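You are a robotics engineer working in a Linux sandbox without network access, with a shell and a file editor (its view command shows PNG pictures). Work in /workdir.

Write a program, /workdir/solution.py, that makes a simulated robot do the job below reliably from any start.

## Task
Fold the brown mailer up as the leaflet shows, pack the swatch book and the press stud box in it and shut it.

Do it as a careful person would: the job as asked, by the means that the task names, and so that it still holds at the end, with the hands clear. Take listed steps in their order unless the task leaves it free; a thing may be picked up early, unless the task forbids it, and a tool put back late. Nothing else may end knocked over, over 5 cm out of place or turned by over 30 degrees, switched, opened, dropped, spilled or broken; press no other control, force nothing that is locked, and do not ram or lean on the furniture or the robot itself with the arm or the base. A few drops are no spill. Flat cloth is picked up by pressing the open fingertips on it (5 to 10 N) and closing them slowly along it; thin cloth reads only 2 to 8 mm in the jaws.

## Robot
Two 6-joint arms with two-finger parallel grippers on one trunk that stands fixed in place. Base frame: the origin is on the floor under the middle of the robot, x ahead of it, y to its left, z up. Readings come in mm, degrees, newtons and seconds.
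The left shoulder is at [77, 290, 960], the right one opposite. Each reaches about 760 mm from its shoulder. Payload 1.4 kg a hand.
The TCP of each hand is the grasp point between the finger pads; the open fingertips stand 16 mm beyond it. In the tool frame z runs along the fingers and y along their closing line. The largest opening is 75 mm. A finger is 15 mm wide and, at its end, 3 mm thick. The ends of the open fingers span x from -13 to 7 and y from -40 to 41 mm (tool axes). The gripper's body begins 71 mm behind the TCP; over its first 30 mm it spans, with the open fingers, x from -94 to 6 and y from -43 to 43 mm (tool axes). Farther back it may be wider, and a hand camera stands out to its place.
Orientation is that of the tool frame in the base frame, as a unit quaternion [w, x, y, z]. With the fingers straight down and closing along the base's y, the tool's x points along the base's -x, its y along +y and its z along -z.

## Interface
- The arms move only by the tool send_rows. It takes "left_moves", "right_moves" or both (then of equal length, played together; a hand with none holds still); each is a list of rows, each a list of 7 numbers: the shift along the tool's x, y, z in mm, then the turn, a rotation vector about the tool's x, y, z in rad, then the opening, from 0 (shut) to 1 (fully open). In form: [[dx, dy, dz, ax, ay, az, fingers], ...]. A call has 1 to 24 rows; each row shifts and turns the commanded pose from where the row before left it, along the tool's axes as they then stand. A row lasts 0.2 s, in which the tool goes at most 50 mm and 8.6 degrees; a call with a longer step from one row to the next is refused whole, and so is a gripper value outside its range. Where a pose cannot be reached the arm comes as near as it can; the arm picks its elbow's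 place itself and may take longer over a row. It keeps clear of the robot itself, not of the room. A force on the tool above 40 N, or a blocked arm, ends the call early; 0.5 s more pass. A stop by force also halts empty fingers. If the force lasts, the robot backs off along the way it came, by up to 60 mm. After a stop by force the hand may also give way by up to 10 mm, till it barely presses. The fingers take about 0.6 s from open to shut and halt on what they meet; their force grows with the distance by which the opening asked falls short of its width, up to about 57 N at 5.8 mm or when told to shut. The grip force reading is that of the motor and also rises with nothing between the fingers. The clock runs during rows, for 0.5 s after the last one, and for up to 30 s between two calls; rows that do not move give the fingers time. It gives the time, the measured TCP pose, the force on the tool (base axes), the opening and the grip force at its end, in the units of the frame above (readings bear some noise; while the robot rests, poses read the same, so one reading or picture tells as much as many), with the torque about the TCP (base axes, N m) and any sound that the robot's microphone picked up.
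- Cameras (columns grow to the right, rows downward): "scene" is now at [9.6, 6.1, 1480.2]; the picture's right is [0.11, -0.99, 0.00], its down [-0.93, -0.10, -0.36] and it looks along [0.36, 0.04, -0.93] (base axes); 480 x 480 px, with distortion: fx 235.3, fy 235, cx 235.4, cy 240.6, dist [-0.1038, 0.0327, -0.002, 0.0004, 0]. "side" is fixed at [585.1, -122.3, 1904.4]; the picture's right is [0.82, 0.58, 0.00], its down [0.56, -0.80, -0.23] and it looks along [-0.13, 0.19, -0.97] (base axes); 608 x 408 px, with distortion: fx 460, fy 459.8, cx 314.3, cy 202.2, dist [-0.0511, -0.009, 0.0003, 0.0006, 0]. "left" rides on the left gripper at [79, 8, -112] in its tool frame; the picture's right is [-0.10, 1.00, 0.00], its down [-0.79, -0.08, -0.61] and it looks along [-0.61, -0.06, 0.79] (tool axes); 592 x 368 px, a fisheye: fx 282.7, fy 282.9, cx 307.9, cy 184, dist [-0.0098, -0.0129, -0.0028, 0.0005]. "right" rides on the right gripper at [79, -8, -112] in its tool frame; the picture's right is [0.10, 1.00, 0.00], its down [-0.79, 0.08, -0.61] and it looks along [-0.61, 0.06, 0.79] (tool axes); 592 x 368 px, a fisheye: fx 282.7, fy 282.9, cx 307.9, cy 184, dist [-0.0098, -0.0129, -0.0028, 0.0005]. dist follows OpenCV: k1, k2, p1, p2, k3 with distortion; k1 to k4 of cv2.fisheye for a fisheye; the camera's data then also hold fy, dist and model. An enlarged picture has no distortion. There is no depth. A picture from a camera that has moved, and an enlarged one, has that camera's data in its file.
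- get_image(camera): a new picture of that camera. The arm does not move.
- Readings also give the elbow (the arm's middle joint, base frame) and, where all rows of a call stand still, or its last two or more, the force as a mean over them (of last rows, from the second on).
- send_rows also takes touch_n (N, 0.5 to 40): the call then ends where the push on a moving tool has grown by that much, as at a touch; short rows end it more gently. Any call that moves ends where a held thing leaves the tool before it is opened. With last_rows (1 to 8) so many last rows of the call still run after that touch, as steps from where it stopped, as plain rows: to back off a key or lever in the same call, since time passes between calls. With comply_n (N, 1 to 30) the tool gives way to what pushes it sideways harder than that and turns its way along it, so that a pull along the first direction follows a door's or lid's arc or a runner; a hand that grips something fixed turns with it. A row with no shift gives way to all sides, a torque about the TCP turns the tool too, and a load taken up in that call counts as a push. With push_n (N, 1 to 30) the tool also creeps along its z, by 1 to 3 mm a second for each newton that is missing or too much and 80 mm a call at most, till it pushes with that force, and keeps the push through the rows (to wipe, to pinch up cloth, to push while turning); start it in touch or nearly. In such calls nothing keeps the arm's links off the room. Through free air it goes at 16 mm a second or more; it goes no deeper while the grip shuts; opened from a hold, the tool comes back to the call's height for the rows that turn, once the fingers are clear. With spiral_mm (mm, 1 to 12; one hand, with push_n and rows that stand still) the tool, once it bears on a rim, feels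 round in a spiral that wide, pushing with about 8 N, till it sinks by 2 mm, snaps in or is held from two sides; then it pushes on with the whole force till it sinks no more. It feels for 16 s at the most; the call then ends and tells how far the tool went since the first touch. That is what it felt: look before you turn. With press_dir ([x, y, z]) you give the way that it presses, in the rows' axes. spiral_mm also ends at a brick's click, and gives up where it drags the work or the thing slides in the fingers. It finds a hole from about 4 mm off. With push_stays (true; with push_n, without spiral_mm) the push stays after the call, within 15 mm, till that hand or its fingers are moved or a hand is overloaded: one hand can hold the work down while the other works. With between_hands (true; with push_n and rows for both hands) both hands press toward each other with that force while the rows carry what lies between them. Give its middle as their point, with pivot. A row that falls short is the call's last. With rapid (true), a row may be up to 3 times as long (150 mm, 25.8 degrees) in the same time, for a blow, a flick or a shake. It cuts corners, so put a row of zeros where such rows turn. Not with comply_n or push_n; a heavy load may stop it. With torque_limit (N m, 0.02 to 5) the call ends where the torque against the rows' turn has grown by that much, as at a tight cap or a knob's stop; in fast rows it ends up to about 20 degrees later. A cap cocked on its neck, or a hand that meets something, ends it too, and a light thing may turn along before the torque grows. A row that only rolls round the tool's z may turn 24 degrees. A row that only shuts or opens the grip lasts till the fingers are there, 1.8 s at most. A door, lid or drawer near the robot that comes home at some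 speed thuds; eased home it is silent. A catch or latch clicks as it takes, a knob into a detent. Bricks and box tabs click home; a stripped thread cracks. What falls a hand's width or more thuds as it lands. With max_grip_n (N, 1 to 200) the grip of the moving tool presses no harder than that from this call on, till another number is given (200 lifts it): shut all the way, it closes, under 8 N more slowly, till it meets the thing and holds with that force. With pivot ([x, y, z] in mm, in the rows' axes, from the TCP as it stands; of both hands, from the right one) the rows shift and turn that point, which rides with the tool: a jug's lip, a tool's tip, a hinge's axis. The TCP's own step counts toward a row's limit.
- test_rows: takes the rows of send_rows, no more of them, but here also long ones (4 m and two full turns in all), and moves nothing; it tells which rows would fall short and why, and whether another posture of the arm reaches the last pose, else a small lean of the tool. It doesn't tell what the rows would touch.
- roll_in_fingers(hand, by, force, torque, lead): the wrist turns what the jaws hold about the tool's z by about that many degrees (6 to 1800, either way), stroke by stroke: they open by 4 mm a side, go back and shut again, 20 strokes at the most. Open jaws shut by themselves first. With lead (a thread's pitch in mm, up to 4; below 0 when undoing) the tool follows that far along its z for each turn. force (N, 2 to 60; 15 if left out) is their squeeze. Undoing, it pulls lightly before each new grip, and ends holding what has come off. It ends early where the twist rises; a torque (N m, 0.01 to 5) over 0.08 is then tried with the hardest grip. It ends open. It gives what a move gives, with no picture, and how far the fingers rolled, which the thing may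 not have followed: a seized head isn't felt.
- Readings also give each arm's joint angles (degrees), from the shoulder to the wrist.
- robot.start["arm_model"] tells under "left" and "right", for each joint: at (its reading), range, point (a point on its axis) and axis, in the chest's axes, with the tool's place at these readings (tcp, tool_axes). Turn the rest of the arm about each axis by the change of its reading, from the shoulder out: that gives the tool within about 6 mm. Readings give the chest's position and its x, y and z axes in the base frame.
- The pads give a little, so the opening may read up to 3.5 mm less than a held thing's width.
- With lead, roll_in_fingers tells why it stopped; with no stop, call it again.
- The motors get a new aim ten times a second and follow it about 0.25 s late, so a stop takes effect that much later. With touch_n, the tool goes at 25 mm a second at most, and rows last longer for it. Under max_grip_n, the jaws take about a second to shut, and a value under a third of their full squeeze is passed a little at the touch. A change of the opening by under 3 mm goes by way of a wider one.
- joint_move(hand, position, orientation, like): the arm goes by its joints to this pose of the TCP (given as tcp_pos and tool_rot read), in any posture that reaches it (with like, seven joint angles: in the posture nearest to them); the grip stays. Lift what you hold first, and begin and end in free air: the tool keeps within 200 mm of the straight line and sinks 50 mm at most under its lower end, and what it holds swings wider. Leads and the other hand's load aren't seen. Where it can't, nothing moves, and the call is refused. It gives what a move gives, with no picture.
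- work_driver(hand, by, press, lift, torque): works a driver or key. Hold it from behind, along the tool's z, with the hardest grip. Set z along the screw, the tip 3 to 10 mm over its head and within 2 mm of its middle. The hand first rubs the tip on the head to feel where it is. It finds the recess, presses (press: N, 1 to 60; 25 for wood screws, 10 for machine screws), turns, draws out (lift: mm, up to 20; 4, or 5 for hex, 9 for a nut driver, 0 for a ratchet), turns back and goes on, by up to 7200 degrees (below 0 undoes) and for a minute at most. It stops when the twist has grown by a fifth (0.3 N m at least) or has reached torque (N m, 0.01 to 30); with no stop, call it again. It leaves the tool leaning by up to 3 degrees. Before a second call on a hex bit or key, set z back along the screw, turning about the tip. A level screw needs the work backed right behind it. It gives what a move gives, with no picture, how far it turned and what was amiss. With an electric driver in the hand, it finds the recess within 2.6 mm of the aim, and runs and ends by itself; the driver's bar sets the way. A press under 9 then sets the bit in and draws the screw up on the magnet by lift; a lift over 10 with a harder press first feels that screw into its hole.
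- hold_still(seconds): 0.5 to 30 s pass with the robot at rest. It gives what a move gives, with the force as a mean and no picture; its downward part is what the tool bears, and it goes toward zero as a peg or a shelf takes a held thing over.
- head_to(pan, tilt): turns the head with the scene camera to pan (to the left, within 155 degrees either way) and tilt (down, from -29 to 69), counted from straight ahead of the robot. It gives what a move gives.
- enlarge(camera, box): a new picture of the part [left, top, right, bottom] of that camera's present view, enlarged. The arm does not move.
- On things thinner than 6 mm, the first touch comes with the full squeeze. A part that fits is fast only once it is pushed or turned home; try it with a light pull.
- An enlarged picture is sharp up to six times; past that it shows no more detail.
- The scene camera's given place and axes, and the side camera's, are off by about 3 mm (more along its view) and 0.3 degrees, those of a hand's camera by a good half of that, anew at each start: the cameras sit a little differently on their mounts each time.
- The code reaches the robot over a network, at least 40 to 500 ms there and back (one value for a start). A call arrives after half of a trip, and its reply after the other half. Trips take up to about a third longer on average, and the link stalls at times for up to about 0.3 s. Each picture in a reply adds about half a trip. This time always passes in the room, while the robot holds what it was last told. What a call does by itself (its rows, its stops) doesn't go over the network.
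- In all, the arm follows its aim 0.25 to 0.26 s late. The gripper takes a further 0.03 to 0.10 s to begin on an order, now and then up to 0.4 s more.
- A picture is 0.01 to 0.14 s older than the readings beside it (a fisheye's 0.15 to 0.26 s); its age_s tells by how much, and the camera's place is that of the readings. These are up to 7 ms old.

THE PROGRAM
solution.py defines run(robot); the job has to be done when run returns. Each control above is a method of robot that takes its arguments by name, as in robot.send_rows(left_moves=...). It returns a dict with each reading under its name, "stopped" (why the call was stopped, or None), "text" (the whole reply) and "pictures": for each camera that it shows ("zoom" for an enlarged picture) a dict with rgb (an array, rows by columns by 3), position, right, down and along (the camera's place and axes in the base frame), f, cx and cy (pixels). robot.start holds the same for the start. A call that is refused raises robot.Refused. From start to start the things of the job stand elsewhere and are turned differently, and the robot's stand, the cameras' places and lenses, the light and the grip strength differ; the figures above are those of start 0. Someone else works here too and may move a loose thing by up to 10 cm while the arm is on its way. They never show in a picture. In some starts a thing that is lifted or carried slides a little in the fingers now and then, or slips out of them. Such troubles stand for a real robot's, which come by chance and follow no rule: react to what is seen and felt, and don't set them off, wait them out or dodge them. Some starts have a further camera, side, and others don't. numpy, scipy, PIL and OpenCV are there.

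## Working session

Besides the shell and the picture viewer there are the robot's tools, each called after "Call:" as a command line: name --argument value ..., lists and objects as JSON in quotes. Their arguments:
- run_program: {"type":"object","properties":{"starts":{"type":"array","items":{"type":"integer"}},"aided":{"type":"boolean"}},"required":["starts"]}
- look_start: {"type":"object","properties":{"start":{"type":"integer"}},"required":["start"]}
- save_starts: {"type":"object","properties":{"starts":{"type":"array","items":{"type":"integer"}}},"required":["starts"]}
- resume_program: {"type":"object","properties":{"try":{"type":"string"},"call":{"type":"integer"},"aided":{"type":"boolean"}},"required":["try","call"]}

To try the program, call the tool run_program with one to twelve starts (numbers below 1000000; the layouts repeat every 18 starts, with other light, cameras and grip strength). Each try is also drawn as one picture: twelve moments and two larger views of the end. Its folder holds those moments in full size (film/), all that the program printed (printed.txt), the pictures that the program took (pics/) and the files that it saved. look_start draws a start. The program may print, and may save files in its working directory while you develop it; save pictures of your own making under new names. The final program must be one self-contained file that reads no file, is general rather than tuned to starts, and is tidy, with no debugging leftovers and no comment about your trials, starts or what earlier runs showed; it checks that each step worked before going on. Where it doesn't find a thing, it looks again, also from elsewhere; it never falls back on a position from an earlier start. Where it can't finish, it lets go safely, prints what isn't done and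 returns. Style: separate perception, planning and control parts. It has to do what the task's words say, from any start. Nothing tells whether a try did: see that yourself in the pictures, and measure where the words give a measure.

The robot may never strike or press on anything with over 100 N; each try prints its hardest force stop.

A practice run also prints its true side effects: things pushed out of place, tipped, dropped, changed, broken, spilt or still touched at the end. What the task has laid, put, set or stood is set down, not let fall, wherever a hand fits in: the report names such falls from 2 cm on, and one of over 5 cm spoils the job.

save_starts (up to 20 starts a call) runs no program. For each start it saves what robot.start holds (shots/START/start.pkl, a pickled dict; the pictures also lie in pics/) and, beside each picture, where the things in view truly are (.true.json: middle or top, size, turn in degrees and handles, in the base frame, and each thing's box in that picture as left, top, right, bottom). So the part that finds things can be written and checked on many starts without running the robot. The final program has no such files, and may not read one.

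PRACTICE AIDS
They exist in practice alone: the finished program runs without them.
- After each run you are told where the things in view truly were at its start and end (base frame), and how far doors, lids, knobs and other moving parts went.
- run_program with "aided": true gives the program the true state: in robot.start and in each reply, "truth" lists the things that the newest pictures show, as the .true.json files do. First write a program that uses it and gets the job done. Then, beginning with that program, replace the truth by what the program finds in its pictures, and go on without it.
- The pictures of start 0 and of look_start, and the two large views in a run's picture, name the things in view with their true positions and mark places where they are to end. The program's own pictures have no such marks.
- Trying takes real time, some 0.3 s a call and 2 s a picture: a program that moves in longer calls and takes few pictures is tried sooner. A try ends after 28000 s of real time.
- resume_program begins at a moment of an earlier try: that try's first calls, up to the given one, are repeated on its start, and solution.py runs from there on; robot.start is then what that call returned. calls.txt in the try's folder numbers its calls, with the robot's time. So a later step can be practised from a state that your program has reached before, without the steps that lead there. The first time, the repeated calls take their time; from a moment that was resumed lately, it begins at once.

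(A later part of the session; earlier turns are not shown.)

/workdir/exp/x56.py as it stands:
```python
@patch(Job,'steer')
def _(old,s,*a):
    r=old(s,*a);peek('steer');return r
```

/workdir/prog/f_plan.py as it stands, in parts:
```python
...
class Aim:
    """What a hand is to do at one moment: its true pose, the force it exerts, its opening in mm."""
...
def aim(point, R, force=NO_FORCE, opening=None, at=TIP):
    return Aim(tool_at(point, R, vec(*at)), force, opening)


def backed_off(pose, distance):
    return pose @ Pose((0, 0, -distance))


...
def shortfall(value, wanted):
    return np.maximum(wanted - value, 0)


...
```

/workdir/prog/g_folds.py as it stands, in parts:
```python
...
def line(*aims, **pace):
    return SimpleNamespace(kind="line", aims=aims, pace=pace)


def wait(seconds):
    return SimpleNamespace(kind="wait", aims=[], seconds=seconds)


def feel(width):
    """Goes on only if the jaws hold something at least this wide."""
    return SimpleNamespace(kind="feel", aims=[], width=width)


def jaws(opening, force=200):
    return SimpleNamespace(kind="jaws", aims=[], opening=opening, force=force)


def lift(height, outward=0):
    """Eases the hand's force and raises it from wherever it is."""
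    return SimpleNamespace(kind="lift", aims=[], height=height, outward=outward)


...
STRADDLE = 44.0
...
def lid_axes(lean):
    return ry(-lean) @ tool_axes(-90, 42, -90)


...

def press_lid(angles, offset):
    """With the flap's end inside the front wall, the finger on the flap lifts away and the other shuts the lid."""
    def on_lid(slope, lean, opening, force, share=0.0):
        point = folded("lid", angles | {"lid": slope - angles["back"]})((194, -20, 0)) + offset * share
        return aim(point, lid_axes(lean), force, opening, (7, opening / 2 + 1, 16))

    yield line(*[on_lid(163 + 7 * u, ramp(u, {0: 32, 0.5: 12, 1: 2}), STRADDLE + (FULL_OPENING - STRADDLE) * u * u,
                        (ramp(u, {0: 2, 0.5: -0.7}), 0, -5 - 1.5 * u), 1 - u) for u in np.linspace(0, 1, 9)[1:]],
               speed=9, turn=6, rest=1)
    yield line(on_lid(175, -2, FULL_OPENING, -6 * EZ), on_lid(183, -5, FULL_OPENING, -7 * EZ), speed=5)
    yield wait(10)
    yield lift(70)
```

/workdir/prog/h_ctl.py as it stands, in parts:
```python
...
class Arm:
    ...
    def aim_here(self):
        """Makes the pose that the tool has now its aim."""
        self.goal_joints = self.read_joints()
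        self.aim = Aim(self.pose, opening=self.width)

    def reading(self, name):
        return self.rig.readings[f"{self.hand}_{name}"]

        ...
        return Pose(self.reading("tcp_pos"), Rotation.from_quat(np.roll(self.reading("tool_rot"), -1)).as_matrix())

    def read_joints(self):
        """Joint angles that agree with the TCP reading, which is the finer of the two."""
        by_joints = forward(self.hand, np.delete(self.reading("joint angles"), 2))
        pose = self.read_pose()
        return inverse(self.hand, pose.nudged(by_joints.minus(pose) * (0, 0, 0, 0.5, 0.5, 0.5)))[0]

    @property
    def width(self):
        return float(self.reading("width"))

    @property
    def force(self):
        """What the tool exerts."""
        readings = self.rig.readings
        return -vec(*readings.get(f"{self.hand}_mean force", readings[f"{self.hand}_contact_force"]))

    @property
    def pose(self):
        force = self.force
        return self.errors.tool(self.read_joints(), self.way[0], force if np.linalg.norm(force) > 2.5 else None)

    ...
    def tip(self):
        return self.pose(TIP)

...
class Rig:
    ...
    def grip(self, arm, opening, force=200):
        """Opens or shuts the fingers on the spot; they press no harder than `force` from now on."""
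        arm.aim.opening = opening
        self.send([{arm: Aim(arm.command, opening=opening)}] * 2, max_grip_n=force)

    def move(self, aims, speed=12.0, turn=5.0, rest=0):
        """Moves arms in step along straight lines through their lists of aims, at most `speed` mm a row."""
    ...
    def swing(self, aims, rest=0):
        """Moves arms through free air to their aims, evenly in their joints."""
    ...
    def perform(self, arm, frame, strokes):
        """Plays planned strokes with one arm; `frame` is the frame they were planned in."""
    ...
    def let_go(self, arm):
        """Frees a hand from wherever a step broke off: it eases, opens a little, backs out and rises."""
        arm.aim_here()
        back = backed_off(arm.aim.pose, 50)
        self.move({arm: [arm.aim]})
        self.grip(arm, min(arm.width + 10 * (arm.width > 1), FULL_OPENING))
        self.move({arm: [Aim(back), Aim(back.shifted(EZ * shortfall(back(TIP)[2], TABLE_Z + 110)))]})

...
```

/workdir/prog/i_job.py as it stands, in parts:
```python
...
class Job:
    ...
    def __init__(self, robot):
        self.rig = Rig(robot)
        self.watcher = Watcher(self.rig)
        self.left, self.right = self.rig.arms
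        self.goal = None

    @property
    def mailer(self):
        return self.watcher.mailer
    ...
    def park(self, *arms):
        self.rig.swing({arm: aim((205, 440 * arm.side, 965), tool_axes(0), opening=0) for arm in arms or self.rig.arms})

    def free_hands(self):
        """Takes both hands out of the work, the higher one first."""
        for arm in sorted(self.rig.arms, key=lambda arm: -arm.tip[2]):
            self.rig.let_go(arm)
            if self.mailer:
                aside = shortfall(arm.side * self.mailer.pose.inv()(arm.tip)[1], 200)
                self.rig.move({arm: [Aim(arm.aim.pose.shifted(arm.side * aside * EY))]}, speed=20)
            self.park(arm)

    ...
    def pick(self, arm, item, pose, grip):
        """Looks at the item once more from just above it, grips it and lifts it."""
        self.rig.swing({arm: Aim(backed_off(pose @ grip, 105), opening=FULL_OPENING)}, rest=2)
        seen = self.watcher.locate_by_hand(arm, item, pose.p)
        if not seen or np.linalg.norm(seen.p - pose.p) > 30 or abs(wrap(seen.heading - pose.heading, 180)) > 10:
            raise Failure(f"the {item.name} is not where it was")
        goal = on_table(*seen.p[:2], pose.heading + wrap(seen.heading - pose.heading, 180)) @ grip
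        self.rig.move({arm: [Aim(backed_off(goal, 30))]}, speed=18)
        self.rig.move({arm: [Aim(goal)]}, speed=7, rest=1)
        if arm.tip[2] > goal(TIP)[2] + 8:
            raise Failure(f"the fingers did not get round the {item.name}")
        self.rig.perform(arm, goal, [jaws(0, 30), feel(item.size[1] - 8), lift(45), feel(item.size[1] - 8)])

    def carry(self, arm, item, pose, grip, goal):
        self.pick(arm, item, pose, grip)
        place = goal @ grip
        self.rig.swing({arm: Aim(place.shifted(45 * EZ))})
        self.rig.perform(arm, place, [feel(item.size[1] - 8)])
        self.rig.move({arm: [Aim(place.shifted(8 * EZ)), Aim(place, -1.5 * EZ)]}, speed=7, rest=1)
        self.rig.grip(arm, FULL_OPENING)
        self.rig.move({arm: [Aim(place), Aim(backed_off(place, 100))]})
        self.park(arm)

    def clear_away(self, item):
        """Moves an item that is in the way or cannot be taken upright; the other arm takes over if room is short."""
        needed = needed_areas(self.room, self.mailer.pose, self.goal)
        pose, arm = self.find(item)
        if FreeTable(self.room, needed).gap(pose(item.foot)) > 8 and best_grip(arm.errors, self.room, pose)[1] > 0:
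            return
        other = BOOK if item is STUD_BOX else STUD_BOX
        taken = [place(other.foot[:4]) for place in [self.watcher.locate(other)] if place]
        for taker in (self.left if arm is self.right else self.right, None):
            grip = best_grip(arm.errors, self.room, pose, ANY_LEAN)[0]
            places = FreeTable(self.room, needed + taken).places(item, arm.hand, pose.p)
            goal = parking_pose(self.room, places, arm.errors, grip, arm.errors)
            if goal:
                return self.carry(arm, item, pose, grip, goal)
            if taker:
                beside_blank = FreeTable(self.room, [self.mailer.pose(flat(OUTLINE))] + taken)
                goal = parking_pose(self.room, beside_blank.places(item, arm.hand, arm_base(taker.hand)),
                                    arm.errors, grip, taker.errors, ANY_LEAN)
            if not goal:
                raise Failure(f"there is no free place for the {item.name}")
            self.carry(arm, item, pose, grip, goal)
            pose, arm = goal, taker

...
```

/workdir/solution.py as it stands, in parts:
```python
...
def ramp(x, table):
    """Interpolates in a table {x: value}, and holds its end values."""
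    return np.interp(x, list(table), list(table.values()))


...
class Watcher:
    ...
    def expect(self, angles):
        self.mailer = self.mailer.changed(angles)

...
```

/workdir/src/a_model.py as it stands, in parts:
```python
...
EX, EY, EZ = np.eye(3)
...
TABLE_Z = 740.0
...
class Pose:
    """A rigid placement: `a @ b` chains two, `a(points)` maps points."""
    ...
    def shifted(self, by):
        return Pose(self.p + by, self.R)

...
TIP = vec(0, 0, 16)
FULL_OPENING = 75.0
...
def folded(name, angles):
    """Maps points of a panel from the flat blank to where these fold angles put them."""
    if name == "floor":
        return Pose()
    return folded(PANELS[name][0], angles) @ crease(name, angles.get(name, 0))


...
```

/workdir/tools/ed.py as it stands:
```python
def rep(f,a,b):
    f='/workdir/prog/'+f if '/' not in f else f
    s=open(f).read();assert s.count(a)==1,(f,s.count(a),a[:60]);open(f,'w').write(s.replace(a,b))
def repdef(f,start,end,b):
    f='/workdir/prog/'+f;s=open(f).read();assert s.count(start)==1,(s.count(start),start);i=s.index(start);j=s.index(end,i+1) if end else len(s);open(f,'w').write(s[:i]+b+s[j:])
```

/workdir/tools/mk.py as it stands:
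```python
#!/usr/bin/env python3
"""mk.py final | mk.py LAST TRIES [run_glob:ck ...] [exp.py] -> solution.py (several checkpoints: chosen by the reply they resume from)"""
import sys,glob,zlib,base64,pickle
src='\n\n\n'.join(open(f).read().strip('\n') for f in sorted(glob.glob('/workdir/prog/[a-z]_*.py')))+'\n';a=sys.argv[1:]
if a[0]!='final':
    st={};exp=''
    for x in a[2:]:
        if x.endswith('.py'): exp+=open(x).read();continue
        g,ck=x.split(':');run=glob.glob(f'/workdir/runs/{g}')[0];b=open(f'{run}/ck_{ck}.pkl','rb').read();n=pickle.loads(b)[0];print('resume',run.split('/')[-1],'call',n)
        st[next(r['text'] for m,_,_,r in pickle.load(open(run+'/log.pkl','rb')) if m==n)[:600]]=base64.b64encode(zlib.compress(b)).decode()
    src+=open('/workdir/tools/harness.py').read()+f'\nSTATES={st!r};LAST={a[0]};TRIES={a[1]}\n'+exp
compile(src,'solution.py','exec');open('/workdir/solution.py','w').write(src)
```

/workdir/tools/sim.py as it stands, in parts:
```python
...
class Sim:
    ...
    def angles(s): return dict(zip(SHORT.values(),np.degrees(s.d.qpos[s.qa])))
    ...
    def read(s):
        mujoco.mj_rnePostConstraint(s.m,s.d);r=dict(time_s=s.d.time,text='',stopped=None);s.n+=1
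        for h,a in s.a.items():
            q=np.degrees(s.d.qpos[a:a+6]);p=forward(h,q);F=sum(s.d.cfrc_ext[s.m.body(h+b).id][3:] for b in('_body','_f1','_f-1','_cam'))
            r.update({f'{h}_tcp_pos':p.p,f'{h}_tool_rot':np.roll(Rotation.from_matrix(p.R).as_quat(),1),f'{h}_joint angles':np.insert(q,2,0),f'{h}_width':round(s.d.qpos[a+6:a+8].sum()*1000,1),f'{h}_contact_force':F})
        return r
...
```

```bash
cd /workdir; cat runs/057_start25/out.txt | tail -4; sed -n '/take_lid 2/,$p' runs/057_start25/det.txt | grep -vE "swing|leave_|back_up" | sed -E 's/ (L|R)(fe|be|o|t|i|w)=[0-9]+//g' | cut -c1-100
```

```text
[415] 413,-61,3 [-0.  3.  0.] 0.88 lid=-8(1) tuck=54(50)
[419] 413,-61,3 [-0.  3.  0.] 0.86 lid=-8(1) tuck=54
[456] 391,-59,3 [-0.  3.  0.] 0.75 lid=88
== CK 10 shut the lid call 456 t 1039.2
423 l take_lid 2 line tip [ 77. -26. 222.] err [ 3. -1.  3.] F [-1.2  1.1 -1.8] w 55.9 0.1
424 l take_lid 3 line tip [ 11. -26. 158.] err [ 8. -1.  6.] F [ 0.3 -0.  -4. ] w 44.2 1.6
    take_lid3 F=86 B=88 lid=19 tuck=105
426 l  0 line tip [ -0. -27. 150.] err [ 8. -2.  8.] F [-0.4  1.8 -4.3] w 44.4 1.4
427 l  0 line tip [ -9. -26. 141.] err [ 6. -1.  5.] F [ 0.7 -0.7 -3.5] w 44.2 1.1
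    steer F=86 B=88 lid=34 tuck=105
429 l  0 line tip [-20. -27. 128.] err [ 3. -2.  3.] F [ 0.9  1.4 -4.8] w 44.4 1.6
430 l  0 line tip [-23. -27. 126.] err [-3. -1. -1.] F [ 1.4  0.5 -2.5] w 44.4 1.9
431 l  0 line tip [-23. -27. 126.] err [-8. -2. -5.] F [ 2.5  0.4 -4.1] w 44.4 1.4
    steer F=86 B=88 lid=46 tuck=100
433 l  0 line tip [-25. -26. 116.] err [-8. -1. -6.] F [ 1.1  1.6 -2.5] w 44.0 0.4
    steer F=86 B=88 lid=52 tuck=103
435 l  0 line tip [-29. -26. 108.] err [-7. -1. -5.] F [ 0.9  1.9 -2.3] w 44.0 0.3
    steer F=86 B=88 lid=57 tuck=104
437 l  0 line tip [-32. -26.  97.] err [-7. -1. -5.] F [ 3.5  0.3 -3.6] w 44.4 2.5
    steer F=86 B=88 lid=63 tuck=105
439 l  0 line tip [-31. -27.  91.] err [-6. -2. -4.] F [ 3.8  0.5 -4.2] w 44.4 2.1
    steer F=86 B=88 lid=67 tuck=106
441 l  0 line tip [-33. -27.  84.] err [-5. -2. -2.] F [ 4.2  0.1 -3.4] w 44.5 2.4
    steer F=86 B=88 lid=71 tuck=106
443 l  0 line tip [-34. -27.  77.] err [-2. -2. -0.] F [ 4.6 -0.9 -4.6] w 44.5 2.8
444 l  0 line tip [-34. -27.  77.] err [ 0. -2.  1.] F [ 2.6  0.4 -3.7] w 44.5 3.1
445 l  0 line tip [-35. -28.  76.] err [ 2. -2.  2.] F [ 3.3  0.9 -3.3] w 44.5 2.7
    steer F=86 B=88 lid=77 tuck=102
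447 l press_lid 0 line tip [-46. -19.  69.] err [  8.   7. -11.] F [-1.8 -0.2 -4.1] w 75.0 0.9
    press_lid0 F=85 B=88 lid=89 tuck=89
449 l press_lid 1 line tip [-47. -19.  70.] err [7. 6. 2.] F [ 1.  -2.9 -8.8] w 74.6 0.0
450 l press_lid 2 wait tip [-48. -19.  69.] err [6. 6. 1.] F [ 2.  -3.4 -9.4] w 74.6 0.1
    press_lid2 F=85 B=88 lid=94 tuck=85
452 l press_lid 3 lift tip [-52. -24. 137.] err [ 2.  2. -1.] F [ 0.5 -1.   1.1] w 74.8 0.1
```

```bash
cd /workdir; python3 - <<'EOF'
exec(open('/workdir/tools/ed.py').read())
repdef('g_folds.py','def press_lid',None,'''def press_lid(angles, offset):
    """With the flap's end inside the front wall, the finger on the flap rolls away and the other shuts the lid."""
    def on_lid(slope, rolled, force):
        point = folded("lid", angles | {"lid": slope - angles["back"]})((194, -20, 0)) + offset * (1 - rolled)
        opening = STRADDLE + 12 * rolled ** 3
        return aim(point, lid_axes(32 - 40 * rolled), force, opening, (7, opening / 2 + 1, 16))

    yield line(*[on_lid(163 + 9 * u, u, (ramp(u, {0: 2, 0.5: 0}), 0, -4.5)) for u in np.linspace(0, 1, 9)[1:]], turn=6)
    yield line(on_lid(183, 1, -7 * EZ), speed=5)
    yield wait(10)
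    yield lift(70)
''')
EOF
tools/mk.py 10 1 056_start25:9 055_start41:8 055_start32:8 exp/x56.py
```

```text
resume 056_start25 call 414
resume 055_start41 call 385
resume 055_start32 call 357
```

Call:
resume_program --try "056_start25" --call 414 --aided true

```text
start 25: the program ran to its end; ended at 1042 s after 43 calls; force stops 0; side effects: none; picture: runs/058_start25/film.png
truly, at the start (base frame, mm): brown mailer middle [479.0, -136.0, 741.0], turned -58.0 degrees; swatch book middle [429.0, 239.0, 748.0], turned 146.0 degrees; brown mailer inside top [482.0, -134.0, 743.0], turned -58.0 degrees; press stud box middle [459.0, -430.0, 749.0], turned -15.0 degrees; brown mailer left inner wall middle [371.0, 34.0, 741.0], turned to 0.0 degrees (shut 90.0, open 0.0); brown mailer left wall top middle [389.0, 6.0, 741.0], turned to 0.0 degrees (shut 90.0, open 0.0); brown mailer left front ear middle [337.0, -77.0, 741.0], turned to -0.0 degrees (shut 90.0, open 0.0); brown mailer left outer wall middle [407.0, -23.0, 741.0], turned to -0.0 degrees (shut 90.0, open 0.0); brown mailer front wall middle [403.0, -184.0, 741.0], turned to 0.0 degrees (shut 90.0, open 0.0); brown mailer left back ear middle [486.0, 17.0, 741.0], turned to 0.0 degrees (shut 90.0, open 0.0); brown mailer right front ear middle [472.0, -290.0, 741.0], turned to -0.0 degrees (shut 90.0, open 0.0); brown mailer left lid wing middle [569.0, 56.0, 741.0], turned to 0.0 degrees (shut 90.0, open 0.0); brown mailer right outer wall middle [550.0, -250.0, 741.0], turned to -0.0 degrees (shut 90.0, open 0.0); brown mailer back wall middle [555.0, -88.0, 741.0], turned to -0.0 degrees (shut 90.0, open 0.0); brown mailer right wall top middle [569.0, -278.0, 741.0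], turned to 0.0 degrees (shut 90.0, open 0.0); brown mailer right inner wall middle [586.0, -306.0, 741.0], turned to 0.0 degrees (shut 90.0, open 0.0)
truly, at the end (base frame, mm): brown mailer middle [411.0, -64.0, 741.0], turned -88.0 degrees; swatch book middle [413.0, -63.0, 751.0], turned 92.0 degrees; brown mailer inside top [415.0, -64.0, 743.0], turned -88.0 degrees; press stud box middle [411.0, -65.0, 769.0], turned -88.0 degrees; brown mailer right front ear middle [379.0, -166.0, 773.0], turned to 89.5 degrees (shut 90.0, open 0.0); brown mailer right wall top middle [414.0, -164.0, 802.0], turned to 91.2 degrees (shut 90.0, open 0.0); brown mailer right outer wall middle [415.0, -168.0, 772.0], turned to 89.5 degrees (shut 90.0, open 0.0); brown mailer right inner wall middle [414.0, -161.0, 772.0], turned to 88.1 degrees (shut 90.0, open 0.0); brown mailer right lid wing middle [418.0, -153.0, 778.0], turned to 98.0 degrees (shut 90.0, open 0.0); brown mailer right back ear middle [448.0, -163.0, 772.0], turned to 89.5 degrees (shut 90.0, open 0.0)
truly, parts that move: brown mailer left inner wall turns from 90 (shut) to 0 (open) degrees: 0 at the start, 0 to 86.7 on the way, 86.7 at the end; brown mailer left wall top turns from 90 (shut) to 0 (open) degrees: 0 at the start, 0 to 92.6 on the way, 92.4 at the end; brown mailer left front ear turns from 90 (shut) to 0 (open) degrees: -0 at the start, -0 to 89.5 on the way, 89.5 at the end; brown mailer left outer wall turns from 90 (shut) to 0 (open) degrees: -0 at the start, -0 to 89.5 on the way, 89.5 at the end; brown mailer front wall turns from 90 (shut) to 0 (open) degrees: 0 at the start, 0 to 86 on the way, 84.8 at the end; brown mailer left back ear turns from 90 (shut) to 0 (open) degrees: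 0 at the start, 0 to 89.5 on the way, 89.5 at the end; brown mailer right front ear turns from 90 (shut) to 0 (open) degrees: -0 at the start, -0 to 89.5 on the way, 89.5 at the end; brown mailer left lid wing turns from 90 (shut) to 0 (open) degrees: 0 at the start, 0 to 98.4 on the way, 98.3 at the end
```

```bash
cd /workdir; cat runs/058_start25/out.txt | tail -3; sed -n '/take_lid 2/,$p' runs/058_start25/det.txt | grep -E "^  |press" | sed -E 's/ (L|R)(fe|be|o|t|i|w)=[0-9]+//g' | cut -c1-100; echo; grep -A1 -E "bend_front [23]" runs/055_start*/det.txt | grep -E "bend_front 2|bend_front3" | cut -c10-120; grep -B8 -A8 "did not get round" runs/055_start41/out.txt
```

```text
[419] 412,-61,3 [0. 3. 0.] 0.87 lid=-8(1) tuck=54
[457] 410,-61,3 [-1.  3.  1.] 0.75 lid=88
== CK 10 shut the lid call 457 t 1041.6
    take_lid3 F=86 B=88 lid=19 tuck=105
    steer F=86 B=88 lid=34 tuck=104
    steer F=86 B=88 lid=47 tuck=97
    steer F=86 B=88 lid=52 tuck=104
    steer F=86 B=88 lid=56 tuck=106
    steer F=86 B=88 lid=62 tuck=109
    steer F=86 B=88 lid=66 tuck=108
    steer F=86 B=88 lid=72 tuck=105
    steer F=86 B=88 lid=78 tuck=101
448 l press_lid 0 line tip [-40. -20.  71.] err [  3.   5. -11.] F [ 0.8  0.2 -1.1] w 56.3 0.1
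    press_lid0 F=85 B=88 lid=92 tuck=86
450 l press_lid 1 line tip [-41. -22.  71.] err [3. 3. 2.] F [  1.8  -3.4 -12.1] w 55.8 0.1
451 l press_lid 2 wait tip [-40. -22.  71.] err [4. 3. 3.] F [  1.2  -2.5 -10.9] w 55.9 0.0
    press_lid2 F=85 B=88 lid=94 tuck=85
453 l press_lid 3 lift tip [-42. -25. 138.] err [ 2.  0. -1.] F [-0.2  0.1  0.2] w 56.1 0.1

start20/det.txt:113 r bend_front 2 line tip [-15. -44.  35.] err [9. 1. 1.] F [ 3.3  1.8 -5.6] w 0.0 44.3
start20/det.txt-    bend_front3 F=136 Lfe=-4 Rfe=-4
start25/det.txt:115 r bend_front 2 line tip [-49. -50.  25.] err [-25.  -5. -10.] F [ 7.2  0.8 -5.1] w 0.0 40.3
start25/det.txt-    bend_front3 F=109 Rfe=5
start25/det.txt:139 r bend_front 2 line tip [-20. -41.  38.] err [5. 4. 3.] F [ 4.6  1.3 -8.8] w 0.0 40.7
start25/det.txt-    bend_front3 F=142 Lfe=-14 Rfe=-16
start32/det.txt:130 r bend_front 2 line tip [-23. -46.  36.] err [ 1. -1.  1.] F [ 5.1  1.5 -9.4] w 0.0 44.1
start32/det.txt-    bend_front3 F=140 Lfe=-10 Rfe=-12
start34/det.txt:105 r bend_front 2 line tip [-21. -48.  32.] err [ 4. -3. -3.] F [ 3.2  1.9 -4.4] w 0.0 42.5
start34/det.txt-    bend_front3 F=135
start41/det.txt:131 r bend_front 2 line tip [-20. -46.  36.] err [ 4. -1.  1.] F [ 3.5  1.8 -6.1] w 0.0 45.1
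start41/det.txt-    bend_front3 F=138 Lfe=-8 Rfe=-8
start45/det.txt:113 r bend_front 2 line tip [-18. -45.  36.] err [ 7. -0.  1.] F [ 3.3  0.8 -7.1] w 0.0 45.5
start45/det.txt-    bend_front3 F=138 Lfe=-7 Rfe=-8
[327] loc swatc [510. 515. 106.] [-0.  5.  0.]
[329] hand swatc [511. 518. 106.] [ 1.  8. -0.]
[344] holds True (array([ 1., -7., 11.]), 93.0, 0)
== CK 7 pack the swatch book call 344 t 806.1
[346] 423,0,2 [-0.  4. -0.] 0.85
[347] holds False (array([ 13., 417.,   9.]), 180.0, 0)
[349] loc press [422. 423. 180.] [ 0.  5. -0.]
[351] hand press [422. 425. 180.] [ 0.  7. -0.]
!! FAIL 353 the fingers did not get round the press stud box
[365] 423,0,2 [-0.  4. -0.] 0.88
[366] holds False (array([  4., 358.,   9.]), 178.0, 0)
[368] loc press [414. 363. 178.] [-1.  5. -0.]
[370] hand press [415. 364. 178.] [-0.  6. -0.]
[385] holds True (array([ 3., -8., 29.]), 93.0, 0)
== CK 8 pack the press stud bo call 385 t 875.2
[386] 423,0,2 [-0.  4. -0.] 0.89
[390] 423,0,2 [-0.  4. -0.] 0.92 lid=-5(2) Lw=-4
```

```bash
cd /workdir; python3 - <<'EOF'
exec(open('/workdir/tools/ed.py').read())
rep('i_job.py','''        self.goal = None

    @property''','''        self.goal = None
        self.taken_from = {}

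    @property''')
rep('i_job.py','''        for arm in sorted(self.rig.arms, key=lambda arm: -arm.tip[2]):
            self.rig.let_go(arm)
''','''        for arm in sorted(self.rig.arms, key=lambda arm: -arm.tip[2]):
            if arm.loaded and arm in self.taken_from:
                self.put_back(arm)
            self.rig.let_go(arm)
''')
rep('i_job.py','''        self.rig.perform(arm, goal, [jaws(0, 30), feel''','''        self.taken_from[arm] = goal
        self.rig.perform(arm, goal, [jaws(0, 30), feel''')
repdef('i_job.py','    def carry(self','    def clear_away','''    def set_down(self, arm, place):
        self.rig.move({arm: [Aim(place.shifted(8 * EZ)), Aim(place, -1.5 * EZ)]}, speed=7, rest=1)
        self.rig.grip(arm, FULL_OPENING)
        self.rig.move({arm: [Aim(place), Aim(backed_off(place, 100))]})

    def put_back(self, arm):
        """Returns a held item to where it was taken."""
        place = self.taken_from.pop(arm)
        arm.aim_here()
        arm.aim.opening = 0
        self.rig.move({arm: [Aim(pose.shifted(EZ * shortfall(pose(TIP)[2], TABLE_Z + 100)))
                             for pose in (arm.aim.pose, Pose(place.p, arm.aim.pose.R))]})
        self.rig.swing({arm: Aim(place.shifted(45 * EZ))})
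        self.set_down(arm, place)

    def carry(self, arm, item, pose, grip, goal):
        self.pick(arm, item, pose, grip)
        place = goal @ grip
        self.rig.swing({arm: Aim(place.shifted(45 * EZ))})
        self.rig.perform(arm, place, [feel(item.size[1] - 8)])
        self.set_down(arm, place)
        self.park(arm)

''')
rep('h_ctl.py','''    @property
    def force(self):''','''    @property
    def loaded(self):
        """Whether the jaws squeeze something as wide as an item."""
        return self.width > 40 and self.reading("grip_force") > 15

    @property
    def force(self):''')
EOF
python3 tools/dry2.py 2 5 9 | cut -c1-420 | grep -v "^{"; cp -r prog bak/prog_059; tools/mk.py 10 3
```

```text
Traceback (most recent call last):
  File "/workdir/tools/dry2.py", line 64, in <module>
    I=[go(int(n)) for n in sys.argv[1:] or LAY];I+=[I[0]*0]*(-len(I)%4);cv2.imwrite('/workdir/pics/m.png',cv2.resize(np.vstack([np.hstack(I[k:k+4]) for k in range(0,len(I),4)]),None,fx=.8,fy=.8,interpolation=3))
       ~~^^^^^^^^
  File "/workdir/tools/dry2.py", line 46, in go
    try: step()
         ~~~~^^
  File "prog", line 1995, in fold_ears
  File "prog", line 2009, in sweep_ears
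  File "/workdir/tools/dry2.py", line 27, in look
    if cases and s.rig.clicks: k=list(r)[0];s.expect(cases[-1]|{k:90}) if s.mailer[k]>15 and s.mailer[k.split()[0]+' front ear']==90 else 0
                                                                                             ~~~~~~~~^^^^^^^^^^^^^^^^^^^^^^^^^^^
  File "prog", line 380, in __getitem__
KeyError: 'front front ear'
```

```bash
cd /workdir; python3 - <<'EOF'
exec(open('/workdir/tools/ed.py').read())
rep('/workdir/tools/dry2.py',"    if cases and s.rig.clicks: k=","    if cases and len(cases)==1: s.expect({k:82 for k in cases[0]})\n    elif cases and s.rig.clicks: k=")
EOF
python3 tools/dry2.py 2 5 9 | cut -c1-420 | grep -v "^{"
```

```text
2 [402.   0.] [8, 6] pr:0 pl:0 ease {'r:slide': 13, 'r:fold_tuck': 8} gap {} slide [11] 11 740 5
5 [418.   0.] [8, 6] sl:20 pr:45 pl:38 ease {'r:fold_tuck': 7} gap {} slide [101] 99 763 4
9 [398.  -6.] [7, 7] sl:0 pr:0 ease {'r:fold_tuck': 7} gap {'l:hold_for': 3} slide [22] 22 736 4
```

Call:
run_program --starts '[36,37,38,39,40,42,44,63,47,48,51,53]' --aided true

```text
start 36: the program ran to its end; ended at 769 s after 361 calls; force stops 0; side effects: none; picture: runs/059_start36/film.png
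truly, at the start (base frame, mm): brown mailer middle [440.0, -5.0, 741.0], turned -108.0 degrees; swatch book middle [331.0, 342.0, 748.0], turned 61.0 degrees; brown mailer inside top [444.0, -6.0, 743.0], turned -108.0 degrees; press stud box middle [516.0, -269.0, 749.0], turned 105.0 degrees; brown mailer front wall middle [355.0, 22.0, 741.0], turned to 0.0 degrees (shut 90.0, open 0.0); brown mailer left front ear middle [395.0, 142.0, 741.0], turned to -0.0 degrees (shut 90.0, open 0.0); brown mailer right front ear middle [318.0, -98.0, 741.0], turned to -0.0 degrees (shut 90.0, open 0.0); brown mailer left outer wall middle [481.0, 123.0, 741.0], turned to -0.0 degrees (shut 90.0, open 0.0); brown mailer left wall top middle [492.0, 155.0, 741.0], turned to 0.0 degrees (shut 90.0, open 0.0); brown mailer left inner wall middle [502.0, 187.0, 741.0], turned to 0.0 degrees (shut 90.0, open 0.0); brown mailer right inner wall middle [379.0, -196.0, 741.0], turned to 0.0 degrees (shut 90.0, open 0.0); brown mailer right outer wall middle [400.0, -132.0, 741.0], turned to -0.0 degrees (shut 90.0, open 0.0); brown mailer right wall top middle [389.0, -165.0, 741.0], turned to 0.0 degrees (shut 90.0, open 0.0); brown mailer back wall middle [526.0, -32.0, 741.0], turned to -0.0 degrees (shut 90.0, open 0.0); brown mailer left back ear middle [563.0, 88.0, 741.0], turned to 0.0 degrees (shut 90.0, open 0.0); padded pressing board middle [624.0, -800.0, 812.0], turned 180.0 degrees
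truly, at the end (base frame, mm): brown mailer middle [394.0, 10.0, 741.0], turned -92.0 degrees; swatch book middle [332.0, 421.0, 748.0], turned 15.0 degrees; brown mailer inside top [398.0, 10.0, 743.0], turned -92.0 degrees; press stud box middle [550.0, -327.0, 749.0], turned 60.0 degrees; brown mailer right inner wall middle [388.0, -191.0, 742.0], turned to 0.7 degrees (shut 90.0, open 0.0); brown mailer left wall top middle [398.0, 152.0, 793.0], turned to 34.7 degrees (shut 90.0, open 0.0); brown mailer left front ear middle [347.0, 117.0, 779.0], turned to 78.6 degrees (shut 90.0, open 0.0); brown mailer left inner wall middle [397.0, 125.0, 807.0], turned to 71.6 degrees (shut 90.0, open 0.0); brown mailer right wall top middle [389.0, -157.0, 742.0], turned to 0.7 degrees (shut 90.0, open 0.0); brown mailer right front ear middle [338.0, -100.0, 778.0], turned to 61.2 degrees (shut 90.0, open 0.0); brown mailer left outer wall middle [397.0, 133.0, 765.0], turned to 51.3 degrees (shut 90.0, open 0.0); brown mailer right outer wall middle [390.0, -124.0, 741.0], turned to -0.0 degrees (shut 90.0, open 0.0); brown mailer left lid wing middle [490.0, 122.0, 856.0], turned to 0.2 degrees (shut 90.0, open 0.0); brown mailer left back ear middle [440.0, 115.0, 777.0], turned to 75.8 degrees (shut 90.0, open 0.0)
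truly, parts that move: brown mailer front wall turns from 90 (shut) to 0 (open) degrees: 0 at the start, 0 to 117 on the way, 62.5 at the end; brown mailer left front ear turns from 90 (shut) to 0 (open) degrees: -0 at the start, -0 to 144.9 on the way, 78.6 at the end; brown mailer right front ear turns from 90 (shut) to 0 (open) degrees: -0 at the start, -0.4 to 143.4 on the way, 61.2 at the end; brown mailer left outer wall turns from 90 (shut) to 0 (open) degrees: -0 at the start, -0 to 90.4 on the way, 51.3 at the end; brown mailer left wall top turns from 90 (shut) to 0 (open) degrees: 0 at the start, -0.8 to 63.2 on the way, 34.7 at the end; brown mailer left inner wall turns from 90 (shut) to 0 (open) degrees: 0 at the start, 0 to 121.1 on the way, 71.6 at the end; brown mailer right inner wall turns from 90 (shut) to 0 (open) degrees: 0 at the start, 0 to 1.1 on the way, 0.7 at the end; brown mailer right outer wall turns from 90 (shut) to 0 (open) degrees: -0 at the start, -1.8 to 2.2 on the way, -0 at the end

start 37: the program ran to its end; ended at 806 s after 449 calls; force stops 0; side effects: none; picture: runs/059_start37/film.png
truly, at the start (base frame, mm): brown mailer middle [400.0, 24.0, 741.0], turned -99.0 degrees; swatch book middle [398.0, 350.0, 748.0], turned 32.0 degrees; brown mailer inside top [404.0, 23.0, 743.0], turned -99.0 degrees; press stud box middle [481.0, -319.0, 749.0], turned -173.0 degrees; brown mailer right front ear middle [294.0, -87.0, 741.0], turned to -0.0 degrees (shut 90.0, open 0.0); brown mailer right outer wall middle [380.0, -108.0, 741.0], turned to -0.0 degrees (shut 90.0, open 0.0); brown mailer right wall top middle [375.0, -142.0, 741.0], turned to 0.0 degrees (shut 90.0, open 0.0); brown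 mailer right inner wall middle [370.0, -175.0, 741.0], turned to 0.0 degrees (shut 90.0, open 0.0); brown mailer front wall middle [312.0, 38.0, 741.0], turned to 0.0 degrees (shut 90.0, open 0.0); brown mailer right back ear middle [468.0, -114.0, 741.0], turned to 0.0 degrees (shut 90.0, open 0.0); brown mailer back wall middle [489.0, 11.0, 741.0], turned to -0.0 degrees (shut 90.0, open 0.0); brown mailer right lid wing middle [559.0, -116.0, 741.0], turned to 0.0 degrees (shut 90.0, open 0.0); brown mailer left front ear middle [332.0, 162.0, 741.0], turned to -0.0 degrees (shut 90.0, open 0.0); brown mailer left outer wall middle [421.0, 157.0, 741.0], turned to -0.0 degrees (shut 90.0, open 0.0); brown mailer lid middle [576.0, -3.0, 741.0], turned to -0.0 degrees (shut 90.0, open 0.0); brown mailer left back ear middle [507.0, 135.0, 741.0], turned to 0.0 degrees (shut 90.0, open 0.0)
truly, at the end (base frame, mm): brown mailer middle [410.0, 28.0, 741.0], turned -88.0 degrees; swatch book middle [398.0, 414.0, 748.0], turned -1.0 degrees; brown mailer inside top [414.0, 28.0, 743.0], turned -88.0 degrees; press stud box middle [555.0, -334.0, 749.0], turned -120.0 degrees; brown mailer left wall top middle [404.0, 170.0, 793.0], turned to 39.8 degrees (shut 90.0, open 0.0); brown mailer left inner wall middle [405.0, 141.0, 805.0], turned to 70.8 degrees (shut 90.0, open 0.0); brown mailer left front ear middle [361.0, 131.0, 778.0], turned to 78.6 degrees (shut 90.0, open 0.0); brown mailer left outer wall middle [405.0, 151.0, 765.0], turned to 51.1 degrees (shut 90.0, open 0.0); brown mailer right inner wall middle [418.0, -173.0, 743.0], turned to 0.6 degrees (shut 90.0, open 0.0); brown mailer left lid wing middle [487.0, 146.0, 859.0], turned to -0.6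 degrees (shut 90.0, open 0.0); brown mailer left back ear middle [445.0, 135.0, 775.0], turned to 78.5 degrees (shut 90.0, open 0.0); brown mailer right wall top middle [416.0, -140.0, 742.0], turned to 0.7 degrees (shut 90.0, open 0.0); brown mailer right front ear middle [367.0, -87.0, 777.0], turned to 60.0 degrees (shut 90.0, open 0.0)
truly, parts that move: brown mailer right front ear turns from 90 (shut) to 0 (open) degrees: -0 at the start, -0.4 to 141.5 on the way, 60 at the end; brown mailer right outer wall turns from 90 (shut) to 0 (open) degrees: -0 at the start, -1.8 to 2.6 on the way, 0.6 at the end; brown mailer right wall top turns from 90 (shut) to 0 (open) degrees: 0 at the start, 0 to 1.3 on the way, 0.7 at the end; brown mailer right inner wall turns from 90 (shut) to 0 (open) degrees: 0 at the start, 0 to 1 on the way, 0.6 at the end; brown mailer front wall turns from 90 (shut) to 0 (open) degrees: 0 at the start, 0 to 124.6 on the way, 70.8 at the end; brown mailer right back ear turns from 90 (shut) to 0 (open) degrees: 0 at the start, -0.5 to 137 on the way, 58.1 at the end; brown mailer back wall turns from 90 (shut) to 0 (open) degrees: -0 at the start, -0 to 92.3 on the way, 79.4 at the end; brown mailer right lid wing turns from 90 (shut) to 0 (open) degrees: 0 at the start, 0 to 1.2 on the way, 0.8 at the end

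start 38: the program ran to its end; ended at 1143 s after 510 calls; force stops 0; side effects: none; picture: runs/059_start38/film.png
truly, at the start (base frame, mm): brown mailer middle [415.0, 211.0, 741.0], turned -69.0 degrees; swatch book middle [391.0, 497.0, 748.0], turned 119.0 degrees; brown mailer inside top [418.0, 213.0, 743.0], turned -69.0 degrees; press stud box middle [476.0, -161.0, 749.0], turned 99.0 degrees; brown mailer left front ear middle [287.0, 297.0, 741.0], turned to -0.0 degrees (shut 90.0, open 0.0); brown mailer left outer wall middle [366.0, 336.0, 741.0], turned to -0.0 degrees (shut 90.0, open 0.0); brown mailer left wall top middle [354.0, 368.0, 741.0], turned to 0.0 degrees (shut 90.0, open 0.0); brown mailer left inner wall middle [342.0, 399.0, 741.0], turned to 0.0 degrees (shut 90.0, open 0.0); brown mailer left back ear middle [452.0, 361.0, 741.0], turned to 0.0 degrees (shut 90.0, open 0.0); brown mailer front wall middle [331.0, 179.0, 741.0], turned to 0.0 degrees (shut 90.0, open 0.0); brown mailer back wall middle [498.0, 244.0, 741.0], turned to -0.0 degrees (shut 90.0, open 0.0); brown mailer left lid wing middle [540.0, 382.0, 741.0], turned to 0.0 degrees (shut 90.0, open 0.0); brown mailer right front ear middle [378.0, 62.0, 741.0], turned to -0.0 degrees (shut 90.0, open 0.0); brown mailer lid middle [580.0, 275.0, 741.0], turned to -0.0 degrees (shut 90.0, open 0.0); brown mailer right outer wall middle [463.0, 86.0, 741.0], turned to -0.0 degrees (shut 90.0, open 0.0); brown mailer right back ear middle [542.0, 125.0, 741.0], turned to 0.0 degrees (shut 90.0, open 0.0)
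truly, at the end (base frame, mm): brown mailer middle [401.0, 3.0, 741.0], turned -90.0 degrees; swatch book middle [404.0, 2.0, 751.0], turned 91.0 degrees; brown mailer inside top [405.0, 3.0, 743.0], turned -90.0 degrees; press stud box middle [409.0, 4.0, 769.0], turned -90.0 degrees; brown mailer left front ear middle [364.0, 103.0, 773.0], turned to 89.5 degrees (shut 90.0, open 0.0); brown mailer left wall top middle [400.0, 103.0, 802.0], turned to 93.0 degrees (shut 90.0, open 0.0); brown mailer right front ear middle [366.0, -98.0, 773.0], turned to 89.5 degrees (shut 90.0, open 0.0); brown mailer right wall top middle [401.0, -97.0, 802.0], turned to 92.5 degrees (shut 90.0, open 0.0); brown mailer left outer wall middle [400.0, 106.0, 772.0], turned to 89.6 degrees (shut 90.0, open 0.0); brown mailer right outer wall middle [401.0, -101.0, 772.0], turned to 89.6 degrees (shut 90.0, open 0.0); brown mailer left inner wall middle [400.0, 99.0, 772.0], turned to 86.3 degrees (shut 90.0, open 0.0); brown mailer left lid wing middle [400.0, 92.0, 778.0], turned to 96.3 degrees (shut 90.0, open 0.0); brown mailer right inner wall middle [401.0, -94.0, 772.0], turned to 86.8 degrees (shut 90.0, open 0.0); brown mailer right lid wing middle [401.0, -86.0, 778.0], turned to 98.1 degrees (shut 90.0, open 0.0)
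truly, parts that move: brown mailer left front ear turns from 90 (shut) to 0 (open) degrees: -0 at the start, -11.3 to 142.9 on the way, 89.5 at the end; brown mailer left outer wall turns from 90 (shut) to 0 (open) degrees: -0 at the start, -0 to 90.4 on the way, 89.6 at the end; brown mailer left wall top turns from 90 (shut) to 0 (open) degrees: 0 at the start, -0.7 to 96.9 on the way, 93 at the end; brown mailer left inner wall turns from 90 (shut) to 0 (open) degrees: 0 at the start, 0 to 110.6 on the way, 86.3 at the end; brown mailer left back ear turns from 90 (shut) to 0 (open) degrees: 0 at the start, -4.4 to 142.4 on the way, 89.5 at the end; brown mailer front wall turns from 90 (shut) to 0 (open) degrees: 0 at the start, 0 to 140.2 on the way, 84.9 at the end; brown mailer back wall turns from 90 (shut) to 0 (open) degrees: -0 at the start, -0 to 91.3 on the way, 91.2 at the end; brown mailer left lid wing turns from 90 (shut) to 0 (open) degrees: 0 at the start, -5.4 to 161.2 on the way, 96.3 at the end

start 39: the program ran to its end; ended at 881 s after 400 calls; force stops 0; side effects: none; picture: runs/059_start39/film.png
truly, at the start (base frame, mm): brown mailer middle [408.0, -2.0, 741.0], turned -106.0 degrees; swatch book middle [296.0, 306.0, 748.0], turned -159.0 degrees; brown mailer inside top [412.0, -3.0, 743.0], turned -106.0 degrees; press stud box middle [456.0, -359.0, 749.0], turned -36.0 degrees; brown mailer right front ear middle [289.0, -100.0, 741.0], turned to -0.0 degrees (shut 90.0, open 0.0); brown mailer right wall top middle [363.0, -164.0, 741.0], turned to 0.0 degrees (shut 90.0, open 0.0); brown mailer right inner wall middle [354.0, -196.0, 741.0], turned to 0.0 degrees (shut 90.0, open 0.0); brown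 mailer right outer wall middle [372.0, -131.0, 741.0], turned to -0.0 degrees (shut 90.0, open 0.0); brown mailer left front ear middle [357.0, 143.0, 741.0], turned to -0.0 degrees (shut 90.0, open 0.0); brown mailer right back ear middle [459.0, -147.0, 741.0], turned to 0.0 degrees (shut 90.0, open 0.0); brown mailer front wall middle [322.0, 22.0, 741.0], turned to 0.0 degrees (shut 90.0, open 0.0); brown mailer left outer wall middle [444.0, 127.0, 741.0], turned to -0.0 degrees (shut 90.0, open 0.0); brown mailer left wall top middle [453.0, 160.0, 741.0], turned to 0.0 degrees (shut 90.0, open 0.0); brown mailer left inner wall middle [462.0, 192.0, 741.0], turned to 0.0 degrees (shut 90.0, open 0.0); brown mailer back wall middle [494.0, -26.0, 741.0], turned to -0.0 degrees (shut 90.0, open 0.0); brown mailer right lid wing middle [549.0, -160.0, 741.0], turned to 0.0 degrees (shut 90.0, open 0.0)
truly, at the end (base frame, mm): brown mailer middle [396.0, 3.0, 741.0], turned -87.0 degrees; swatch book middle [268.0, 357.0, 748.0], turned -90.0 degrees; brown mailer inside top [400.0, 3.0, 743.0], turned -87.0 degrees; press stud box middle [280.0, -365.0, 749.0], turned -90.0 degrees; brown mailer left wall top middle [389.0, 145.0, 792.0], turned to 35.0 degrees (shut 90.0, open 0.0); brown mailer right inner wall middle [405.0, -198.0, 743.0], turned to 0.6 degrees (shut 90.0, open 0.0); brown mailer left inner wall middle [390.0, 117.0, 807.0], turned to 71.3 degrees (shut 90.0, open 0.0); brown mailer left front ear middle [346.0, 106.0, 778.0], turned to 77.6 degrees (shut 90.0, open 0.0); brown mailer right front ear middle [354.0, -112.0, 777.0], turned to 61.2 degrees (shut 90.0, open 0.0); brown mailer right wall top middle [404.0, -165.0, 742.0],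 turned to 0.7 degrees (shut 90.0, open 0.0); brown mailer left outer wall middle [390.0, 125.0, 765.0], turned to 51.0 degrees (shut 90.0, open 0.0); brown mailer left lid wing middle [473.0, 121.0, 859.0], turned to 0.2 degrees (shut 90.0, open 0.0); brown mailer right outer wall middle [402.0, -131.0, 742.0], turned to 0.6 degrees (shut 90.0, open 0.0); brown mailer left back ear middle [431.0, 110.0, 775.0], turned to 77.7 degrees (shut 90.0, open 0.0)
truly, parts that move: brown mailer right front ear turns from 90 (shut) to 0 (open) degrees: -0 at the start, -0.3 to 141.9 on the way, 61.2 at the end; brown mailer right wall top turns from 90 (shut) to 0 (open) degrees: 0 at the start, 0 to 1.3 on the way, 0.7 at the end; brown mailer right inner wall turns from 90 (shut) to 0 (open) degrees: 0 at the start, 0 to 0.9 on the way, 0.6 at the end; brown mailer right outer wall turns from 90 (shut) to 0 (open) degrees: -0 at the start, -1.6 to 2.3 on the way, 0.6 at the end; brown mailer left front ear turns from 90 (shut) to 0 (open) degrees: -0 at the start, -0 to 141.9 on the way, 77.6 at the end; brown mailer right back ear turns from 90 (shut) to 0 (open) degrees: 0 at the start, -0.6 to 135.9 on the way, 58.4 at the end; brown mailer front wall turns from 90 (shut) to 0 (open) degrees: 0 at the start, 0 to 119.2 on the way, 69.7 at the end; brown mailer left outer wall turns from 90 (shut) to 0 (open) degrees: -0 at the start, -0 to 90.4 on the way, 51 at the end

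start 40: the program ran to its end; ended at 914 s after 448 calls; force stops 0; side effects: none; picture: runs/059_start40/film.png
truly, at the start (base frame, mm): brown mailer middle [392.0, 17.0, 741.0], turned -78.0 degrees; swatch book middle [392.0, 331.0, 748.0], turned 174.0 degrees; brown mailer inside top [396.0, 17.0, 743.0], turned -78.0 degrees; press stud box middle [499.0, -304.0, 749.0], turned -152.0 degrees; brown mailer left front ear middle [280.0, 122.0, 741.0], turned to -0.0 degrees (shut 90.0, open 0.0); brown mailer right front ear middle [331.0, -125.0, 741.0], turned to -0.0 degrees (shut 90.0, open 0.0); brown mailer left outer wall middle [365.0, 148.0, 741.0], turned to -0.0 degrees (shut 90.0, open 0.0); brown mailer left wall top middle [358.0, 181.0, 741.0], turned to 0.0 degrees (shut 90.0, open 0.0); brown mailer left inner wall middle [352.0, 214.0, 741.0], turned to 0.0 degrees (shut 90.0, open 0.0); brown mailer right outer wall middle [419.0, -115.0, 741.0], turned to -0.0 degrees (shut 90.0, open 0.0); brown mailer right wall top middle [426.0, -148.0, 741.0], turned to 0.0 degrees (shut 90.0, open 0.0); brown mailer front wall middle [305.0, -1.0, 741.0], turned to 0.0 degrees (shut 90.0, open 0.0); brown mailer right inner wall middle [433.0, -180.0, 741.0], turned to 0.0 degrees (shut 90.0, open 0.0); brown mailer left back ear middle [453.0, 158.0, 741.0], turned to 0.0 degrees (shut 90.0, open 0.0); brown mailer back wall middle [480.0, 35.0, 741.0], turned to -0.0 degrees (shut 90.0, open 0.0); brown mailer right back ear middle [504.0, -89.0, 741.0], turned to 0.0 degrees (shut 90.0, open 0.0)
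truly, at the end (base frame, mm): brown mailer middle [406.0, -3.0, 741.0], turned -85.0 degrees; swatch book middle [407.0, -2.0, 751.0], turned 95.0 degrees; brown mailer inside top [410.0, -2.0, 743.0], turned -85.0 degrees; press stud box middle [407.0, 0.0, 769.0], turned 96.0 degrees; brown mailer left wall top middle [397.0, 97.0, 802.0], turned to 93.4 degrees (shut 90.0, open 0.0); brown mailer left front ear middle [362.0, 94.0, 773.0], turned to 89.5 degrees (shut 90.0, open 0.0); brown mailer right front ear middle [380.0, -106.0, 773.0], turned to 89.5 degrees (shut 90.0, open 0.0); brown mailer right wall top middle [415.0, -103.0, 802.0], turned to 91.9 degrees (shut 90.0, open 0.0); brown mailer left outer wall middle [397.0, 100.0, 772.0], turned to 89.5 degrees (shut 90.0, open 0.0); brown mailer left inner wall middle [397.0, 93.0, 772.0], turned to 85.9 degrees (shut 90.0, open 0.0); brown mailer right outer wall middle [415.0, -106.0, 772.0], turned to 89.5 degrees (shut 90.0, open 0.0); mailer leaflet middle [631.0, 411.0, 873.0], turned -93.0 degrees; brown mailer left lid wing middle [399.0, 87.0, 778.0], turned to 94.2 degrees (shut 90.0, open 0.0)
truly, parts that move: brown mailer left front ear turns from 90 (shut) to 0 (open) degrees: -0 at the start, -3 to 143.9 on the way, 89.5 at the end; brown mailer right front ear turns from 90 (shut) to 0 (open) degrees: -0 at the start, -2.6 to 169 on the way, 89.5 at the end; brown mailer left outer wall turns from 90 (shut) to 0 (open) degrees: -0 at the start, -0 to 90.4 on the way, 89.5 at the end; brown mailer left wall top turns from 90 (shut) to 0 (open) degrees: 0 at the start, -0.8 to 98.1 on the way, 93.4 at the end; brown mailer left inner wall turns from 90 (shut) to 0 (open) degrees: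 0 at the start, 0 to 110.3 on the way, 85.9 at the end; brown mailer right outer wall turns from 90 (shut) to 0 (open) degrees: -0 at the start, -1.7 to 90.4 on the way, 89.5 at the end; brown mailer right wall top turns from 90 (shut) to 0 (open) degrees: 0 at the start, 0 to 96.7 on the way, 91.9 at the end; brown mailer front wall turns from 90 (shut) to 0 (open) degrees: 0 at the start, 0 to 136 on the way, 84.9 at the end

start 42: the program ran to its end; ended at 937 s after 441 calls; force stops 0; side effects: none; picture: runs/059_start42/film.png
truly, at the start (base frame, mm): brown mailer middle [328.0, 57.0, 741.0], turned -76.0 degrees; swatch book middle [408.0, 424.0, 748.0], turned 2.0 degrees; brown mailer inside top [332.0, 58.0, 743.0], turned -76.0 degrees; press stud box middle [271.0, -205.0, 749.0], turned 159.0 degrees; brown mailer right front ear middle [274.0, -87.0, 741.0], turned to -0.0 degrees (shut 90.0, open 0.0); brown mailer front wall middle [242.0, 35.0, 741.0], turned to 0.0 degrees (shut 90.0, open 0.0); brown mailer right outer wall middle [361.0, -73.0, 741.0], turned to -0.0 degrees (shut 90.0, open 0.0); brown mailer right wall top middle [369.0, -106.0, 741.0], turned to 0.0 degrees (shut 90.0, open 0.0); brown mailer right inner wall middle [377.0, -138.0, 741.0], turned to 0.0 degrees (shut 90.0, open 0.0); brown mailer right back ear middle [445.0, -44.0, 741.0], turned to 0.0 degrees (shut 90.0, open 0.0); brown mailer left inner wall middle [279.0, 252.0, 741.0], turned to 0.0 degrees (shut 90.0, open 0.0); brown mailer back wall middle [415.0, 79.0, 741.0], turned to -0.0 degrees (shut 90.0, open 0.0); brown mailer left wall top middle [287.0, 220.0, 741.0], turned to 0.0 degrees (shut 90.0, open 0.0); brown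 mailer left outer wall middle [295.0, 187.0, 741.0], turned to -0.0 degrees (shut 90.0, open 0.0); brown mailer left front ear middle [212.0, 158.0, 741.0], turned to -0.0 degrees (shut 90.0, open 0.0); brown mailer left back ear middle [383.0, 201.0, 741.0], turned to 0.0 degrees (shut 90.0, open 0.0)
truly, at the end (base frame, mm): brown mailer middle [412.0, -20.0, 741.0], turned -88.0 degrees; swatch book middle [416.0, -22.0, 751.0], turned -87.0 degrees; brown mailer inside top [416.0, -20.0, 743.0], turned -88.0 degrees; press stud box middle [417.0, -19.0, 769.0], turned 92.0 degrees; brown mailer right front ear middle [381.0, -122.0, 773.0], turned to 89.5 degrees (shut 90.0, open 0.0); brown mailer right wall top middle [416.0, -120.0, 802.0], turned to 93.5 degrees (shut 90.0, open 0.0); brown mailer right outer wall middle [416.0, -124.0, 772.0], turned to 89.5 degrees (shut 90.0, open 0.0); brown mailer right inner wall middle [416.0, -117.0, 772.0], turned to 85.9 degrees (shut 90.0, open 0.0); brown mailer right lid wing middle [418.0, -110.0, 778.0], turned to 96.3 degrees (shut 90.0, open 0.0); brown mailer left front ear middle [373.0, 78.0, 773.0], turned to 89.5 degrees (shut 90.0, open 0.0); brown mailer left wall top middle [409.0, 80.0, 802.0], turned to 92.9 degrees (shut 90.0, open 0.0)
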